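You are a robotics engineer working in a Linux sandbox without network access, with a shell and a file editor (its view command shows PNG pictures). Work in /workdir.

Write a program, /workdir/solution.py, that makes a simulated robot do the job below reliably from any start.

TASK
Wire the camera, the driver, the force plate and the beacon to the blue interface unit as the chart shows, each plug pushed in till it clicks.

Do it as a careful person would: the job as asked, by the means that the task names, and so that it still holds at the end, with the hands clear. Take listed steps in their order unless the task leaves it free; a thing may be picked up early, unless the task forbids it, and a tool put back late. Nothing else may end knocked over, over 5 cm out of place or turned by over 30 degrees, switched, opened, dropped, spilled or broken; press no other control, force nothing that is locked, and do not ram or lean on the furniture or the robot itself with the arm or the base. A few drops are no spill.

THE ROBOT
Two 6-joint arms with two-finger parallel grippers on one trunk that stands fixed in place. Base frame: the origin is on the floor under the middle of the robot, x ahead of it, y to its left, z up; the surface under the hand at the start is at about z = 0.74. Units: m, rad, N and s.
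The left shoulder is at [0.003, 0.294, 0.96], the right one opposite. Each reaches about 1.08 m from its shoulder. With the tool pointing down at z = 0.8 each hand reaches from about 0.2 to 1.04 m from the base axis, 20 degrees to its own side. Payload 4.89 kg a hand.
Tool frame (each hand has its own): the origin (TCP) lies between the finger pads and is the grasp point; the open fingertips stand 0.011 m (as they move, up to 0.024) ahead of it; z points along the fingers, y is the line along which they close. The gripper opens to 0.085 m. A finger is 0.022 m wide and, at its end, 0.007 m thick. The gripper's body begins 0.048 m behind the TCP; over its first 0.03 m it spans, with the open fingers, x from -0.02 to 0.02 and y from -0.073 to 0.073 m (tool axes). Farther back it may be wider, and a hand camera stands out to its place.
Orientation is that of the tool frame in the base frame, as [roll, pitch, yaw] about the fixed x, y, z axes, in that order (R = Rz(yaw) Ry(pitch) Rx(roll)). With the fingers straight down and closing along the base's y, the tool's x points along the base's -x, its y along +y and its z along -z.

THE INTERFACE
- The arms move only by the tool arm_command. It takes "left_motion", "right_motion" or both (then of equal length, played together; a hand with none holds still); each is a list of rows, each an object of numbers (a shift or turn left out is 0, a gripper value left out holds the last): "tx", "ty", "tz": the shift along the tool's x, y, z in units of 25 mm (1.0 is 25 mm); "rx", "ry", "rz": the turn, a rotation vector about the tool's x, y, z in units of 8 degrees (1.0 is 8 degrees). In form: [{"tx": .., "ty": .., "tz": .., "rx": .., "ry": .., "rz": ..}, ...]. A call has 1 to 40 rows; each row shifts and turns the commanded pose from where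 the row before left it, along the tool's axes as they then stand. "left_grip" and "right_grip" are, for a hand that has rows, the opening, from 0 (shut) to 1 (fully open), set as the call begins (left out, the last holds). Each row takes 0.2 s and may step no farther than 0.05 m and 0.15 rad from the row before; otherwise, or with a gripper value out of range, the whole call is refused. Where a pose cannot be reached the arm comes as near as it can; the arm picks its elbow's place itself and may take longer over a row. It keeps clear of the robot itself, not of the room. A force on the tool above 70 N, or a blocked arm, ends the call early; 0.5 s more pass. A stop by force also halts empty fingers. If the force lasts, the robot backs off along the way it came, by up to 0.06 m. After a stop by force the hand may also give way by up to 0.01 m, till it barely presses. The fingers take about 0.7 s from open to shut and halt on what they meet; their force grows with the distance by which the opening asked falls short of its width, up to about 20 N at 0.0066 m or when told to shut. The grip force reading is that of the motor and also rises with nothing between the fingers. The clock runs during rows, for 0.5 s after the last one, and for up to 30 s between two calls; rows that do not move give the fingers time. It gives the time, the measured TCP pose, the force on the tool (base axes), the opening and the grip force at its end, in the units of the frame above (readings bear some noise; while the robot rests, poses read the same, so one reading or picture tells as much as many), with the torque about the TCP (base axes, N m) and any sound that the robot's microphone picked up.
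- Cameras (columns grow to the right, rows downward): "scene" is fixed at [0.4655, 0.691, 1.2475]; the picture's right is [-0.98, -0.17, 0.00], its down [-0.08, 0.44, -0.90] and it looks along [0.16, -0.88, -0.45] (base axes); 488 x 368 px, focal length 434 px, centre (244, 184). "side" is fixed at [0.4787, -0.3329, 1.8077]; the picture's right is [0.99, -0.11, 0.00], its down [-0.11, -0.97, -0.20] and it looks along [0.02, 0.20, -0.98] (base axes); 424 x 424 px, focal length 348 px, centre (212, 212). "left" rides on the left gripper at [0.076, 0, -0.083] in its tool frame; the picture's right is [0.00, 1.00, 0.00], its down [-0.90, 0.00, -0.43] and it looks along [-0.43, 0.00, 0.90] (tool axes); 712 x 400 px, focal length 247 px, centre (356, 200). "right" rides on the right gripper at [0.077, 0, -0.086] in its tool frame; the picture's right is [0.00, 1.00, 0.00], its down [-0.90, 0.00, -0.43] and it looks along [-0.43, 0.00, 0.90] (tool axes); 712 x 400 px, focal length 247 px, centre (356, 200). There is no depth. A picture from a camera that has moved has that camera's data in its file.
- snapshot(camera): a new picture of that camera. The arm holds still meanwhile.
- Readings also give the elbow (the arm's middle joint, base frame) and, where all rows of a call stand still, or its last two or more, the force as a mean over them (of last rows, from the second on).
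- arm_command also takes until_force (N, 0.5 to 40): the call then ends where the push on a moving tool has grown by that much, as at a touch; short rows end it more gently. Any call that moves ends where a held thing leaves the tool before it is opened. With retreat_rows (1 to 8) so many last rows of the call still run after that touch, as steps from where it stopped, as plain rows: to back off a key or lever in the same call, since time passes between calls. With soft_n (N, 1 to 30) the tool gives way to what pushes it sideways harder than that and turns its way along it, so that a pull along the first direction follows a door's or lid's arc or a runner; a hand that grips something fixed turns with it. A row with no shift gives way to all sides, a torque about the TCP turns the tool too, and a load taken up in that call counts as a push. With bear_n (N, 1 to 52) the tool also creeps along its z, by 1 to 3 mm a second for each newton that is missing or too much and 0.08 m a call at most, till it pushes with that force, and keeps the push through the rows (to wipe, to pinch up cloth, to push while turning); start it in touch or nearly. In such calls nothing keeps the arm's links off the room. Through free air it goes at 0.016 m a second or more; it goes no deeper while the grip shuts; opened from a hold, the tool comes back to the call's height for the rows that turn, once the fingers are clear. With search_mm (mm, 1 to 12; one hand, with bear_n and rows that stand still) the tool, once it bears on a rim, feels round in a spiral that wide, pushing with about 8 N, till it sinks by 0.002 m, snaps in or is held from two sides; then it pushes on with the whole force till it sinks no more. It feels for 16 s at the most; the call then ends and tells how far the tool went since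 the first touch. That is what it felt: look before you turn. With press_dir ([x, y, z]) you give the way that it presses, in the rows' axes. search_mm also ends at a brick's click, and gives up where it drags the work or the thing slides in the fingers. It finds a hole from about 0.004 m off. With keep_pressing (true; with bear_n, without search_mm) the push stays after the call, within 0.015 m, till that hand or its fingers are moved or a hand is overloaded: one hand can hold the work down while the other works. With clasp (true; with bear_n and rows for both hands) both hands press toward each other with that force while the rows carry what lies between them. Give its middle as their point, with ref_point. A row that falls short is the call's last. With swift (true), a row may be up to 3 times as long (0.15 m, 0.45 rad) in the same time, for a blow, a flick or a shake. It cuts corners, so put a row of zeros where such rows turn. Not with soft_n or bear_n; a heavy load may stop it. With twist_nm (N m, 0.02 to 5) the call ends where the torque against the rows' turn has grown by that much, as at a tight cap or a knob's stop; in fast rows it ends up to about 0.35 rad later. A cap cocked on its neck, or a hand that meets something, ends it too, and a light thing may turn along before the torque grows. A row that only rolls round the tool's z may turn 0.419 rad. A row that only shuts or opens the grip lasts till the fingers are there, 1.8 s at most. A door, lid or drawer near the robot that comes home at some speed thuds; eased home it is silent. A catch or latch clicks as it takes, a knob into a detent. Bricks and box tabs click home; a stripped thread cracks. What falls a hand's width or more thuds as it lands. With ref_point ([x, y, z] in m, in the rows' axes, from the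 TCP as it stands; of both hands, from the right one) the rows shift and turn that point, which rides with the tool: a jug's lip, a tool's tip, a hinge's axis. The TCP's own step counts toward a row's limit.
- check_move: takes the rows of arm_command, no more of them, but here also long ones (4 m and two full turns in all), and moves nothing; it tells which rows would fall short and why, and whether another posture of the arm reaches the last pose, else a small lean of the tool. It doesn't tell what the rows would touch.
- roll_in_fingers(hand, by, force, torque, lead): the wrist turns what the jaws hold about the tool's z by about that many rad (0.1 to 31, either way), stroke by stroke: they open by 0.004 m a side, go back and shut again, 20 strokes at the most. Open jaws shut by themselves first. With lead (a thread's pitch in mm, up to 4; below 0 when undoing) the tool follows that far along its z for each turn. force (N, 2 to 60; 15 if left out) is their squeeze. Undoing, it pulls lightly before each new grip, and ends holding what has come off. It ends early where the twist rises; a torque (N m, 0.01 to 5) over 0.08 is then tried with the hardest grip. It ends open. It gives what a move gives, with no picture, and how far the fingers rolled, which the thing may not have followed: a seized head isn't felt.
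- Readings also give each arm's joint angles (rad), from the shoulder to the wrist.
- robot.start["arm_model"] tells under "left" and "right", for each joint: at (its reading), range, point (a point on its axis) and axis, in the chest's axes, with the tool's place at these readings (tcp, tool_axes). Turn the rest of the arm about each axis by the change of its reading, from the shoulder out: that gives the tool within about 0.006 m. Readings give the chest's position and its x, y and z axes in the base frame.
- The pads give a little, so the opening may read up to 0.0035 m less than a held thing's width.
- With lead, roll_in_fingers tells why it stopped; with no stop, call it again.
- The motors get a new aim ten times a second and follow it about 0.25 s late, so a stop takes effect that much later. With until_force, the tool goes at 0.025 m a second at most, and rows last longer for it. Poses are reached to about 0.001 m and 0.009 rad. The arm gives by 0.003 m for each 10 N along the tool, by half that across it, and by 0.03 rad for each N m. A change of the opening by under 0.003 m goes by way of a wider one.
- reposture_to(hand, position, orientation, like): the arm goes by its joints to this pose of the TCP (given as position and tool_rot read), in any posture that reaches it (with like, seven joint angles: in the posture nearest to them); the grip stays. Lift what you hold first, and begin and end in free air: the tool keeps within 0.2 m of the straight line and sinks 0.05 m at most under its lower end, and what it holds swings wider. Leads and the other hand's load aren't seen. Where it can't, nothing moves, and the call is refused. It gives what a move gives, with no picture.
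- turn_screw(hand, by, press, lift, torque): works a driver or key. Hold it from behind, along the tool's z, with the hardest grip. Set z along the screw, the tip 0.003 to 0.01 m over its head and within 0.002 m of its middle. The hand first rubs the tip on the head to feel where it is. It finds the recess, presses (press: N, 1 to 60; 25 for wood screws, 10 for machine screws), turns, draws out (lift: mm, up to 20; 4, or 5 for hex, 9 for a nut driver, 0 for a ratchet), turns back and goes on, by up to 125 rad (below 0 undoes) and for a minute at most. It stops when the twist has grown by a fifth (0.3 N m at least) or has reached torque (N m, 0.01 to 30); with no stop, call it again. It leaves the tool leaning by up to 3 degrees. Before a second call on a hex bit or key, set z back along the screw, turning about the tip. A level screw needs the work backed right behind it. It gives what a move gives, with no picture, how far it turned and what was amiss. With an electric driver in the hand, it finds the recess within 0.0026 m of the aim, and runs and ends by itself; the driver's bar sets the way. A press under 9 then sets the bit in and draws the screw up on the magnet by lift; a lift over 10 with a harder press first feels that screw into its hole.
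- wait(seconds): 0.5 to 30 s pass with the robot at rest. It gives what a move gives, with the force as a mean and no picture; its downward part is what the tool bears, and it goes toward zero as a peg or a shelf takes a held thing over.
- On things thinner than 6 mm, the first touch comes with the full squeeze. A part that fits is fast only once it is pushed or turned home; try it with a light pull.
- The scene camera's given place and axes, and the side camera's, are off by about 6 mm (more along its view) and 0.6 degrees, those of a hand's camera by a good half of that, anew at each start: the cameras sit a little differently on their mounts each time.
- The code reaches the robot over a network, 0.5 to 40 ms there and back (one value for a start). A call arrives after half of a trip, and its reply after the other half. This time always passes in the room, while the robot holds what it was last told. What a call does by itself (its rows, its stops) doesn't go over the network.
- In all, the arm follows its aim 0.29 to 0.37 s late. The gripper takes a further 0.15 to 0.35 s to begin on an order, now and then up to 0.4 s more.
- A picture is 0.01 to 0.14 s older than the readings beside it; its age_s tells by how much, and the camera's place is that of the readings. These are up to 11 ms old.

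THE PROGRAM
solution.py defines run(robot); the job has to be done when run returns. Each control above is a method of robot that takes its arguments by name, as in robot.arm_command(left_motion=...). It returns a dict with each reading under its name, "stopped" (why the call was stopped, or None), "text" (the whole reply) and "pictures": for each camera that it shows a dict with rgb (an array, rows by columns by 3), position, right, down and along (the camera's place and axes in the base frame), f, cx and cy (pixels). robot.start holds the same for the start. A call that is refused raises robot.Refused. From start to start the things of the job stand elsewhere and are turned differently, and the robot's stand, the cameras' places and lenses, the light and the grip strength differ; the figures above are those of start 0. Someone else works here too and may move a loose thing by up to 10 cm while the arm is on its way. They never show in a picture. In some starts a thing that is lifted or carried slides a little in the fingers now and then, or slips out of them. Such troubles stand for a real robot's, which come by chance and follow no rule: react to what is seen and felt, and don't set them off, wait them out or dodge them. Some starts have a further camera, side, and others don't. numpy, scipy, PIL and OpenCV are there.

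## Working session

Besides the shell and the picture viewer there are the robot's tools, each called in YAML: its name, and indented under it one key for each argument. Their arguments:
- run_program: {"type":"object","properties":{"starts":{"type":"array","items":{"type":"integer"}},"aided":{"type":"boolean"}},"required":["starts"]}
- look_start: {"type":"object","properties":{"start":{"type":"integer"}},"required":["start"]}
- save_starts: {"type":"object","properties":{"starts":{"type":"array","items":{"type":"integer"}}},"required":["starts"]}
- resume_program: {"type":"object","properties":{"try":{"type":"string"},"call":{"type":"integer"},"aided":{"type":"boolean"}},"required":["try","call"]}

Start 0 reads:
clock: 0.0
left_position: [0.5584, 0.0477, 1.0952]
left_tool_rot: [-3.141, 0.0, 3.141]
left_wrist_force: [0.0, -0.2, -0.3]
left_wrist_torque: [-0.01, 0.02, 0.04]
left_gripper_width: 0.0853
left_gripper_force: 0.1
left_joint angles: [0.424, 0.278, 0.0, 1.372, 1.651, 1.571, 0.424]
left_elbow: [0.1609, 0.3652, 1.3697]
right_position: [0.6405, -0.4299, 1.0306]
right_tool_rot: [3.141, 0.0, 3.141]
right_wrist_force: [-0.5, -0.9, 0.6]
right_wrist_torque: [0.02, 0.02, 0.0]
right_gripper_width: 0.085
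right_gripper_force: 0.1
right_joint angles: [-0.25, 0.206, 0.0, 1.632, 1.838, 1.571, -0.25]
right_elbow: [0.1459, -0.4345, 1.3771]
chest position: [0.0, -0.0002, 0.96]
chest axes: [[1.0, 0.0, 0.0], [0.0, 1.0, 0.0], [0.0, 0.0, 1.0]]
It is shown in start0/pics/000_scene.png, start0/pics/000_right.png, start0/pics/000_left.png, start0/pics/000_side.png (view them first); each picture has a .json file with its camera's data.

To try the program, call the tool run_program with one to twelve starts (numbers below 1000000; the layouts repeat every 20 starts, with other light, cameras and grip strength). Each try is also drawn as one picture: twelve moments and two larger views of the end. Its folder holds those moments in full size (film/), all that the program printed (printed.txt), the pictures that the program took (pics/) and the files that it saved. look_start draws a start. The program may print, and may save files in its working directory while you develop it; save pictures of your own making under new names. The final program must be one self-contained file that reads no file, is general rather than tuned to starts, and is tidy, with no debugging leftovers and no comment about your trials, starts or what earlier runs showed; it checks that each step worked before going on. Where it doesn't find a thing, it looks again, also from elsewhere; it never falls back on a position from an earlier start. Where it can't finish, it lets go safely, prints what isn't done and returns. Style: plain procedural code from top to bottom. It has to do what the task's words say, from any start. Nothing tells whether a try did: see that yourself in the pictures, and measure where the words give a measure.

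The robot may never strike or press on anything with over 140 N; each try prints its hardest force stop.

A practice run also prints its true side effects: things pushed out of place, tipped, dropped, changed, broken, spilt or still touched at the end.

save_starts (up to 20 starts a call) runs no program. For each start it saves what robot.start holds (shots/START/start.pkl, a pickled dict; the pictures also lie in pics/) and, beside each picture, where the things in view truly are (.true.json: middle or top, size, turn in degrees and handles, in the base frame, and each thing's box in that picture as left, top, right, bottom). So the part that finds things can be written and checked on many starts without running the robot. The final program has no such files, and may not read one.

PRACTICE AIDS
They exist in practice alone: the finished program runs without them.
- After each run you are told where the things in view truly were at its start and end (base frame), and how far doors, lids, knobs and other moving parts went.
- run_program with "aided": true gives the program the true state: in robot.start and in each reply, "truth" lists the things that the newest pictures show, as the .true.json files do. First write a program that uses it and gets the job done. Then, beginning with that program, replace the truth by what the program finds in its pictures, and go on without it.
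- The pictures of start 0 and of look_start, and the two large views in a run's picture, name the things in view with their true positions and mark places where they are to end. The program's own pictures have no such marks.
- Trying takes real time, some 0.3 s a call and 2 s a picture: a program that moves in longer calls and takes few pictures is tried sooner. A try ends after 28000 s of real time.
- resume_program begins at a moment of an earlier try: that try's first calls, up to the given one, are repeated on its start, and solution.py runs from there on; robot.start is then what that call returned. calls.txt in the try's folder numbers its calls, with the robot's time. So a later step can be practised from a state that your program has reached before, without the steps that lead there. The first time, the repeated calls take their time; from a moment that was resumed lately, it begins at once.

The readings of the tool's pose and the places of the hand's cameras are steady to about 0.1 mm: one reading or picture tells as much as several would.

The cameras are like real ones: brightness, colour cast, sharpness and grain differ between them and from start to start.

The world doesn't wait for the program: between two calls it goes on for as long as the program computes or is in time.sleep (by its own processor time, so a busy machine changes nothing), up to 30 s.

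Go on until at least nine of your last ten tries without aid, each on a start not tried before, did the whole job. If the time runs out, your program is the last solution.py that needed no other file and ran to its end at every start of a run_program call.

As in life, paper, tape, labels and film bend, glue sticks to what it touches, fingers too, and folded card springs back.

```bash
cd /workdir; ls -laR . | head -50; cat start0/pics/*.json; nproc; free -g; python3 -c "import cv2, scipy, numpy, PIL; print(cv2.__version__, scipy.__version__, numpy.__version__, PIL.__version__)"; python3 --version
```

```text
.:
total 16
drwxr-xr-x  4 agent agent 4096 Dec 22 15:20 .
drwxr-xr-x 22 root  root  4096 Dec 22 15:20 ..
drwxr-xr-x  2 agent agent 4096 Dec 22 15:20 pics
drwxr-xr-x  3 agent agent 4096 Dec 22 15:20 start0

./pics:
total 8
drwxr-xr-x 2 agent agent 4096 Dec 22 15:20 .
drwxr-xr-x 4 agent agent 4096 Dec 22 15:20 ..

./start0:
total 12
drwxr-xr-x 3 agent agent 4096 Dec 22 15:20 .
drwxr-xr-x 4 agent agent 4096 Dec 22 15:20 ..
drwxr-xr-x 2 agent agent 4096 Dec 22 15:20 pics

./start0/pics:
total 1228
drwxr-xr-x 2 agent agent   4096 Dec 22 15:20 .
drwxr-xr-x 3 agent agent   4096 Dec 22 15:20 ..
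-rw-r--r-- 1 agent agent    196 Jan  1  1970 000_left.json
-rw-r--r-- 1 agent agent 355577 Jan  1  1970 000_left.png
-rw-r--r-- 1 agent agent    193 Jan  1  1970 000_right.json
-rw-r--r-- 1 agent agent 339944 Jan  1  1970 000_right.png
-rw-r--r-- 1 agent agent    198 Jan  1  1970 000_scene.json
-rw-r--r-- 1 agent agent 267653 Jan  1  1970 000_scene.png
-rw-r--r-- 1 agent agent    199 Jan  1  1970 000_side.json
-rw-r--r-- 1 agent agent 264461 Jan  1  1970 000_side.png
{"position": [0.483, 0.0478, 1.1783], "right": [-0.0004, 1.0, -0.0006], "down": [0.9029, 0.0007, 0.4298], "along": [0.4298, -0.0004, -0.9029], "f": 246.9, "cx": 356.0, "cy": 200.0, "age_s": 0.021}{"position": [0.5648, -0.431, 1.1173], "right": [-0.0004, 1.0, -0.0003], "down": [0.9028, 0.0005, 0.43], "along": [0.43, -0.0001, -0.9028], "f": 246.9, "cx": 356.0, "cy": 200.0, "age_s": 0.017}{"position": [0.4655, 0.691, 1.2475], "right": [-0.9847, -0.1745, 0.0], "down": [-0.0777, 0.4387, -0.8953], "along": [0.1562, -0.8815, -0.4455], "f": 433.5, "cx": 244.0, "cy": 184.0, "age_s": 0.039}{"position": [0.4787, -0.3329, 1.8077], "right": [0.9936, -0.1133, 0.0], "down": [-0.1109, -0.9732, -0.2014], "along": [0.0228, 0.2001, -0.9795], "f": 348.5, "cx": 212.0, "cy": 212.0, "age_s": 0.016}2
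               total        used        free      shared  buff/cache   available
Mem:               3           0           3           0           0           3
Swap:              0           0           0
4.12.0 1.16.1 2.3.5 12.3.0
Python 3.13.15
```

View /workdir/start0/pics/000_scene.png

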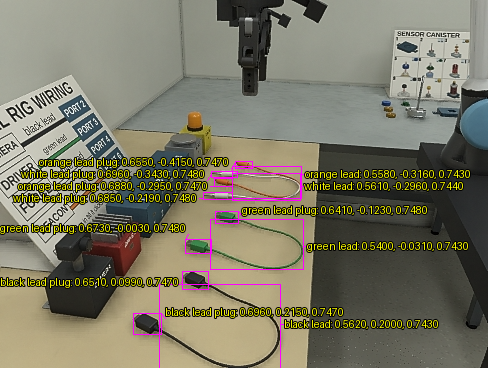

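View /workdir/start0/pics/000_right.png

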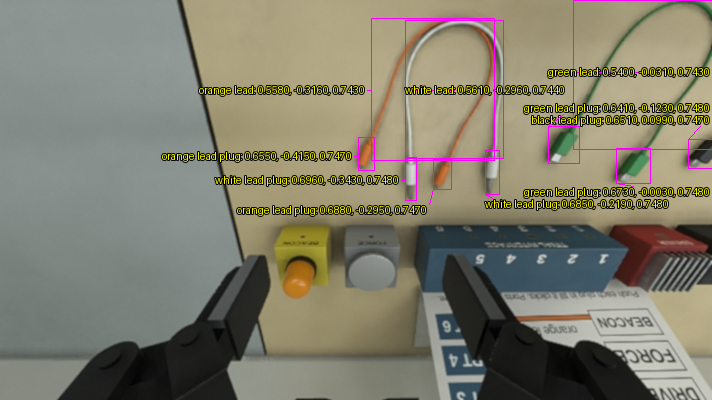

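View /workdir/start0/pics/000_left.png

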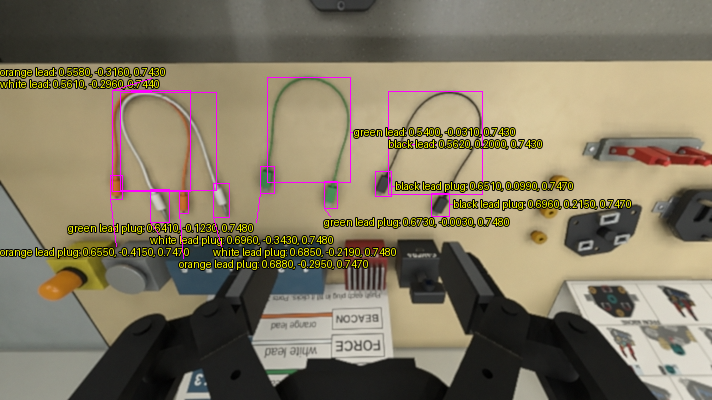

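View /workdir/start0/pics/000_side.png

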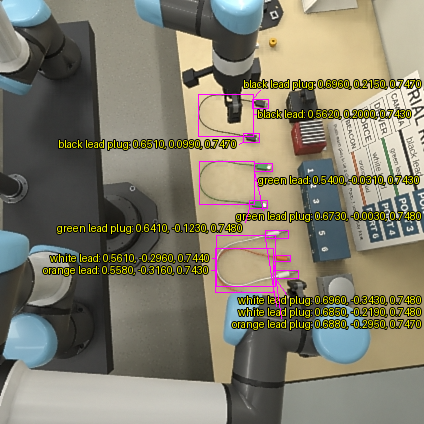

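save_starts:
  starts: [0,1,2,3,4,5,6,7,8,9,10,11,12,13,14,15,16,17,18,19]

```text
shots/0: start.pkl, pics/000_scene.true.json, pics/000_right.true.json, pics/000_left.true.json, pics/000_side.true.json
shots/1: start.pkl, pics/000_scene.true.json, pics/000_right.true.json, pics/000_left.true.json, pics/000_side.true.json
shots/2: start.pkl, pics/000_scene.true.json, pics/000_right.true.json, pics/000_left.true.json, pics/000_side.true.json
shots/3: start.pkl, pics/000_scene.true.json, pics/000_right.true.json, pics/000_left.true.json, pics/000_side.true.json
shots/4: start.pkl, pics/000_scene.true.json, pics/000_right.true.json, pics/000_left.true.json, pics/000_side.true.json
shots/5: start.pkl, pics/000_scene.true.json, pics/000_right.true.json, pics/000_left.true.json, pics/000_side.true.json
shots/6: start.pkl, pics/000_scene.true.json, pics/000_right.true.json, pics/000_left.true.json, pics/000_side.true.json
shots/7: start.pkl, pics/000_scene.true.json, pics/000_right.true.json, pics/000_left.true.json, pics/000_side.true.json
shots/8: start.pkl, pics/000_scene.true.json, pics/000_right.true.json, pics/000_left.true.json, pics/000_side.true.json
shots/9: start.pkl, pics/000_scene.true.json, pics/000_right.true.json, pics/000_left.true.json, pics/000_side.true.json
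shots/10: start.pkl, pics/000_scene.true.json, pics/000_right.true.json, pics/000_left.true.json, pics/000_side.true.json
shots/11: start.pkl, pics/000_scene.true.json, pics/000_right.true.json, pics/000_left.true.json, pics/000_side.true.json
shots/12: start.pkl, pics/000_scene.true.json, pics/000_right.true.json, pics/000_left.true.json, pics/000_side.true.json
shots/13: start.pkl, pics/000_scene.true.json, pics/000_right.true.json, pics/000_left.true.json, pics/000_side.true.json
shots/14: start.pkl, pics/000_scene.true.json, pics/000_right.true.json, pics/000_left.true.json, pics/000_side.true.json
shots/15: start.pkl, pics/000_scene.true.json, pics/000_right.true.json, pics/000_left.true.json, pics/000_side.true.json
shots/16: start.pkl, pics/000_scene.true.json, pics/000_right.true.json, pics/000_left.true.json, pics/000_side.true.json
shots/17: start.pkl, pics/000_scene.true.json, pics/000_right.true.json, pics/000_left.true.json, pics/000_side.true.json
shots/18: start.pkl, pics/000_scene.true.json, pics/000_right.true.json, pics/000_left.true.json, pics/000_side.true.json
shots/19: start.pkl, pics/000_scene.true.json, pics/000_right.true.json, pics/000_left.true.json, pics/000_side.true.json
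```

```bash
cd /workdir; ls -la shots/0 shots/0/pics; cat shots/0/pics/000_left.true.json; echo; cat shots/0/pics/000_scene.true.json; python3 -c "
import pickle
d=pickle.load(open('shots/0/start.pkl','rb'))
for k,v in d.items():
    if k=='pictures':
        for c,p in v.items(): print(c,{kk:(vv.shape if hasattr(vv,'shape') and vv.ndim>1 else vv) for kk,vv in p.items()})
    else: print(k,v)
"
```

```text
shots/0:
total 2740
drwxr-xr-x  3 agent agent    4096 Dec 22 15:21 .
drwxr-xr-x 22 agent agent    4096 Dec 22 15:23 ..
drwxr-xr-x  2 agent agent    4096 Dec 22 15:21 pics
-rw-r--r--  1 agent agent 2791946 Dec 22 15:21 start.pkl

shots/0/pics:
total 1208
drwxr-xr-x 2 agent agent   4096 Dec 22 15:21 .
drwxr-xr-x 3 agent agent   4096 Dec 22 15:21 ..
-rw-r--r-- 1 agent agent    196 Jan  1  1970 000_left.json
-rw-r--r-- 1 agent agent 344849 Jan  1  1970 000_left.png
-rw-r--r-- 1 agent agent   2289 Jan  1  1970 000_left.true.json
-rw-r--r-- 1 agent agent    193 Jan  1  1970 000_right.json
-rw-r--r-- 1 agent agent 331365 Jan  1  1970 000_right.png
-rw-r--r-- 1 agent agent   2231 Jan  1  1970 000_right.true.json
-rw-r--r-- 1 agent agent    198 Jan  1  1970 000_scene.json
-rw-r--r-- 1 agent agent 258055 Jan  1  1970 000_scene.png
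-rw-r--r-- 1 agent agent   2293 Jan  1  1970 000_scene.true.json
-rw-r--r-- 1 agent agent    199 Jan  1  1970 000_side.json
-rw-r--r-- 1 agent agent 251634 Jan  1  1970 000_side.png
-rw-r--r-- 1 agent agent   2262 Jan  1  1970 000_side.true.json
{"time_s": 0.0, "things": [{"name": "black lead", "centre": [0.562, 0.2, 0.743], "corners": [[0.497, 0.177, 0.742], [0.629, 0.108, 0.747], [0.674, 0.223, 0.747], [0.53, 0.262, 0.742]], "top_z": 0.748, "box": [388, 91, 482, 194]}, {"name": "black lead plug", "centre": [0.696, 0.215, 0.747], "size": [0.02, 0.015, 0.051], "yaw": -111.0, "tilt": 90, "foot_top_z": [0.74, 0.755], "box": [431, 193, 449, 216]}, {"name": "black lead plug", "centre": [0.651, 0.099, 0.747], "size": [0.02, 0.015, 0.051], "yaw": -111.0, "tilt": 90, "foot_top_z": [0.74, 0.755], "box": [375, 171, 391, 196]}, {"name": "green lead", "centre": [0.54, -0.031, 0.743], "corners": [[0.477, -0.061, 0.742], [0.617, -0.116, 0.748], [0.649, 0.004, 0.748], [0.501, 0.026, 0.742]], "top_z": 0.748, "box": [267, 77, 350, 182]}, {"name": "green lead plug", "centre": [0.673, -0.003, 0.748], "size": [0.019, 0.016, 0.055], "yaw": -105.0, "tilt": 90, "foot_top_z": [0.74, 0.756], "box": [324, 181, 337, 208]}, {"name": "green lead plug", "centre": [0.641, -0.123, 0.748], "size": [0.019, 0.016, 0.055], "yaw": -105.0, "tilt": 90, "foot_top_z": [0.74, 0.756], "box": [260, 166, 274, 193]}, {"name": "white lead", "centre": [0.561, -0.296, 0.744], "corners": [[0.505, -0.257, 0.745], [0.513, -0.348, 0.743], [0.662, -0.347, 0.748], [0.651, -0.222, 0.748]], "top_z": 0.748, "box": [120, 92, 216, 190]}, {"name": "white lead plug", "centre": [0.696, -0.343, 0.748], "size": [0.016, 0.016, 0.072], "yaw": -84.0, "tilt": 90, "foot_top_z": [0.739, 0.757], "box": [150, 189, 169, 222]}, {"name": "white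 lead plug", "centre": [0.685, -0.219, 0.748], "size": [0.016, 0.016, 0.072], "yaw": -84.0, "tilt": 90, "foot_top_z": [0.74, 0.756], "box": [213, 183, 229, 217]}, {"name": "orange lead", "centre": [0.558, -0.316, 0.743], "corners": [[0.495, -0.338, 0.742], [0.633, -0.406, 0.747], [0.665, -0.289, 0.747], [0.52, -0.255, 0.742]], "top_z": 0.748, "box": [112, 90, 190, 191]}, {"name": "orange lead plug", "centre": [0.655, -0.415, 0.747], "size": [0.015, 0.015, 0.052], "yaw": -110.0, "tilt": 90, "foot_top_z": [0.74, 0.755], "box": [110, 175, 122, 199]}, {"name": "orange lead plug", "centre": [0.688, -0.295, 0.747], "size": [0.015, 0.015, 0.052], "yaw": -106.0, "tilt": 90, "foot_top_z": [0.74, 0.755], "box": [179, 190, 188, 213]}]}
{"time_s": 0.0, "things": [{"name": "black lead", "centre": [0.562, 0.2, 0.743], "corners": [[0.497, 0.177, 0.742], [0.629, 0.108, 0.747], [0.674, 0.223, 0.747], [0.53, 0.262, 0.742]], "top_z": 0.748, "box": [159, 284, 280, 368]}, {"name": "black lead plug", "centre": [0.696, 0.215, 0.747], "size": [0.02, 0.015, 0.051], "yaw": -111.0, "tilt": 90, "foot_top_z": [0.74, 0.755], "box": [133, 313, 161, 334]}, {"name": "black lead plug", "centre": [0.651, 0.099, 0.747], "size": [0.02, 0.015, 0.051], "yaw": -111.0, "tilt": 90, "foot_top_z": [0.74, 0.755], "box": [182, 271, 208, 289]}, {"name": "green lead", "centre": [0.54, -0.031, 0.743], "corners": [[0.477, -0.061, 0.742], [0.617, -0.116, 0.748], [0.649, 0.004, 0.748], [0.501, 0.026, 0.742]], "top_z": 0.748, "box": [210, 219, 303, 269]}, {"name": "green lead plug", "centre": [0.673, -0.003, 0.748], "size": [0.019, 0.016, 0.055], "yaw": -105.0, "tilt": 90, "foot_top_z": [0.74, 0.756], "box": [185, 239, 211, 253]}, {"name": "green lead plug", "centre": [0.641, -0.123, 0.748], "size": [0.019, 0.016, 0.055],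 "yaw": -105.0, "tilt": 90, "foot_top_z": [0.74, 0.756], "box": [215, 211, 238, 223]}, {"name": "white lead", "centre": [0.561, -0.296, 0.744], "corners": [[0.505, -0.257, 0.745], [0.513, -0.348, 0.743], [0.662, -0.347, 0.748], [0.651, -0.222, 0.748]], "top_z": 0.748, "box": [232, 173, 300, 200]}, {"name": "white lead plug", "centre": [0.696, -0.343, 0.748], "size": [0.016, 0.016, 0.072], "yaw": -84.0, "tilt": 90, "foot_top_z": [0.739, 0.757], "box": [211, 171, 237, 177]}, {"name": "white lead plug", "centre": [0.685, -0.219, 0.748], "size": [0.016, 0.016, 0.072], "yaw": -84.0, "tilt": 90, "foot_top_z": [0.74, 0.756], "box": [203, 192, 232, 199]}, {"name": "orange lead", "centre": [0.558, -0.316, 0.743], "corners": [[0.495, -0.338, 0.742], [0.633, -0.406, 0.747], [0.665, -0.289, 0.747], [0.52, -0.255, 0.742]], "top_z": 0.748, "box": [232, 166, 301, 198]}, {"name": "orange lead plug", "centre": [0.655, -0.415, 0.747], "size": [0.015, 0.015, 0.052], "yaw": -110.0, "tilt": 90, "foot_top_z": [0.74, 0.755], "box": [235, 161, 252, 168]}, {"name": "orange lead plug", "centre": [0.688, -0.295, 0.747], "size": [0.015, 0.015, 0.052], "yaw": -106.0, "tilt": 90, "foot_top_z": [0.74, 0.755], "box": [214, 178, 232, 186]}]}stopped None
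text clock: 0.0
left_position: [0.5584, 0.0477, 1.0952]
left_tool_rot: [-3.141, 0.0, 3.141]
left_wrist_force: [0.0, -0.2, -0.3]
left_wrist_torque: [-0.01, 0.02, 0.04]
left_gripper_width: 0.0853
left_gripper_force: 0.1
left_joint angles: [0.424, 0.278, 0.0, 1.372, 1.651, 1.571, 0.424]
left_elbow: [0.1609, 0.3652, 1.3697]
right_position: [0.6405, -0.4299, 1.0306]
right_tool_rot: [3.141, 0.0, 3.141]
right_wrist_force: [-0.5, -0.9, 0.6]
right_wrist_torque: [0.02, 0.02, 0.0]
right_gripper_width: 0.085
right_gripper_force: 0.1
right_joint angles: [-0.25, 0.206, 0.0, 1.632, 1.838, 1.571, -0.25]
right_elbow: [0.1459, -0.4345, 1.3771]
chest position: [0.0, -0.0002, 0.96]
chest axes: [[1.0, 0.0, 0.0], [0.0, 1.0, 0.0], [0.0, 0.0, 1.0]]
clock 0.0
left_position [0.5584, 0.0477, 1.0952]
left_tool_rot [-3.141, 0.0, 3.141]
left_wrist_force [0.0, -0.2, -0.3]
left_wrist_torque [-0.01, 0.02, 0.04]
left_gripper_width 0.0853
left_gripper_force 0.1
left_joint angles [0.424, 0.278, 0.0, 1.372, 1.651, 1.571, 0.424]
left_elbow [0.1609, 0.3652, 1.3697]
right_position [0.6405, -0.4299, 1.0306]
right_tool_rot [3.141, 0.0, 3.141]
right_wrist_force [-0.5, -0.9, 0.6]
right_wrist_torque [0.02, 0.02, 0.0]
right_gripper_width 0.085
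right_gripper_force 0.1
right_joint angles [-0.25, 0.206, 0.0, 1.632, 1.838, 1.571, -0.25]
right_elbow [0.1459, -0.4345, 1.3771]
chest position [0.0, -0.0002, 0.96]
chest axes [[1.0, 0.0, 0.0], [0.0, 1.0, 0.0], [0.0, 0.0, 1.0]]
scene {'position': array([0.4655, 0.691 , 1.2475]), 'right': array([-0.9847, -0.1745,  0.    ]), 'down': array([-0.0777,  0.4387, -0.8953]), 'along': array([ 0.1562, -0.8815, -0.4455]), 'f': 433.5, 'cx': 244.0, 'cy': 184.0, 'age_s': 0.039, 'rgb': (368, 488, 3)}
right {'position': array([ 0.5648, -0.431 ,  1.1173]), 'right': array([-4.e-04,  1.e+00, -3.e-04]), 'down': array([9.028e-01, 5.000e-04, 4.300e-01]), 'along': array([ 4.300e-01, -1.000e-04, -9.028e-01]), 'f': 246.9, 'cx': 356.0, 'cy': 200.0, 'age_s': 0.017, 'rgb': (400, 712, 3)}
left {'position': array([0.483 , 0.0478, 1.1783]), 'right': array([-4.e-04,  1.e+00, -6.e-04]), 'down': array([9.029e-01, 7.000e-04, 4.298e-01]), 'along': array([ 4.298e-01, -4.000e-04, -9.029e-01]), 'f': 246.9, 'cx': 356.0, 'cy': 200.0, 'age_s': 0.021, 'rgb': (400, 712, 3)}
side {'position': array([ 0.4787, -0.3329,  1.8077]), 'right': array([ 0.9936, -0.1133,  0.    ]), 'down': array([-0.1109, -0.9732, -0.2014]), 'along': array([ 0.0228,  0.2001, -0.9795]), 'f': 348.5, 'cx': 212.0, 'cy': 212.0, 'age_s': 0.016, 'rgb': (424, 424, 3)}
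arm_model {'left': {'at': [0.42412, 0.27821, 0.0, 1.3727, 1.65091, 1.57062, 0.42412], 'range': [[-2.96706, 2.96706], [-1.65806, 1.95477], [0.0, 0.0], [0.03491, 2.86234], [-1.15192, 4.76475], [-2.96706, 2.96706], [-3.05433, 3.05433]], 'point': [[0.06, 0.42, 0.0], [0.0032, 0.2942, 0.0], [0.0032, 0.2942, 0.0], [0.1635, 0.3656, 0.4087], [0.5196, 0.2048, 0.3773], [0.4673, 0.089, 0.3773], [0.5585, 0.0478, 0.2773]], 'axis': [[0.0, 0.0, -1.0], [0.4116, 0.9114, 0.0], [0.0, 0.0, 0.0], [0.4116, 0.9114, 0.0], [-0.4116, -0.9114, 0.0], [0.9114, -0.4116, 0.0], [0.0, 0.0001, 1.0]], 'slides': [False, False, False, False, False, False, False], 'tcp': [0.5585, 0.0478, 0.1353], 'tool_axes': [[-1.0, 0.0, 0.0], [0.0, 1.0, -0.0001], [0.0, -0.0001, -1.0]]}, 'right': {'at': [-0.25011, 0.20525, 0.0, 1.63223, 1.83766, 1.5708, -0.25011], 'range': [[-2.96706, 2.96706], [-1.65806, 1.95477], [0.0, 0.0], [0.03491, 2.86234], [-1.15192, 4.76475], [-2.96706, 2.96706], [-3.05433, 3.05433]], 'point': [[0.06, -0.42, 0.0], [0.0942, -0.2863, 0.0], [0.0942, -0.2863, 0.0], [0.1457, -0.4347, 0.4161], [0.512, -0.5282, 0.3127], [0.5435, -0.4052, 0.3127], [0.6404, -0.43, 0.2128]], 'axis': [[0.0, 0.0, 1.0], [0.2475, 0.9689, 0.0], [0.0, 0.0, 0.0], [0.2475, 0.9689, 0.0], [-0.2475, -0.9689, 0.0], [-0.9689, 0.2475, -0.0001], [0.0001, 0.0, -1.0]], 'slides': [False, False, False, False, False, False, False], 'tcp': [0.6404, -0.43, 0.0707], 'tool_axes': [[-1.0, 0.0, -0.0001], [0.0, 1.0, 0.0], [0.0001, 0.0, -1.0]]}}
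```

```bash
cd /workdir; mkdir -p dev v; cat > dev/mont.py <<'E'
import sys, numpy as np, cv2
def mont(files, cols, out, scale=1.0, labels=None):
    ims=[]
    for i,f in enumerate(files):
        im=cv2.imread(f) if isinstance(f,str) else f.copy()
        if im is None: continue
        if scale!=1: im=cv2.resize(im,None,fx=scale,fy=scale,interpolation=cv2.INTER_CUBIC if scale>1 else cv2.INTER_AREA)
        lab=labels[i] if labels else (f if isinstance(f,str) else str(i))
        cv2.putText(im,lab[-40:],(3,14),cv2.FONT_HERSHEY_SIMPLEX,0.45,(0,0,255),1)
        ims.append(im)
    h=max(i.shape[0] for i in ims); w=max(i.shape[1] for i in ims)
    rows=(len(ims)+cols-1)//cols
    M=np.zeros((rows*h,cols*w,3),np.uint8)
    for k,im in enumerate(ims):
        M[(k//cols)*h:(k//cols)*h+im.shape[0],(k%cols)*w:(k%cols)*w+im.shape[1]]=im
    cv2.imwrite(out,M)
if __name__=='__main__':
    mont(sys.argv[4:],int(sys.argv[2]),sys.argv[1],float(sys.argv[3]))
E
python3 dev/mont.py v/a.png 2 1 shots/{0,1,2,3}/pics/000_{left,right}.png
python3 dev/mont.py v/b.png 2 1 shots/{4,5,6,7}/pics/000_{left,right}.png
python3 dev/mont.py v/c.png 4 1 shots/{0..11}/pics/000_scene.png
python3 dev/mont.py v/d.png 4 1 shots/{0..11}/pics/000_side.png

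```

```text
(no output)
```

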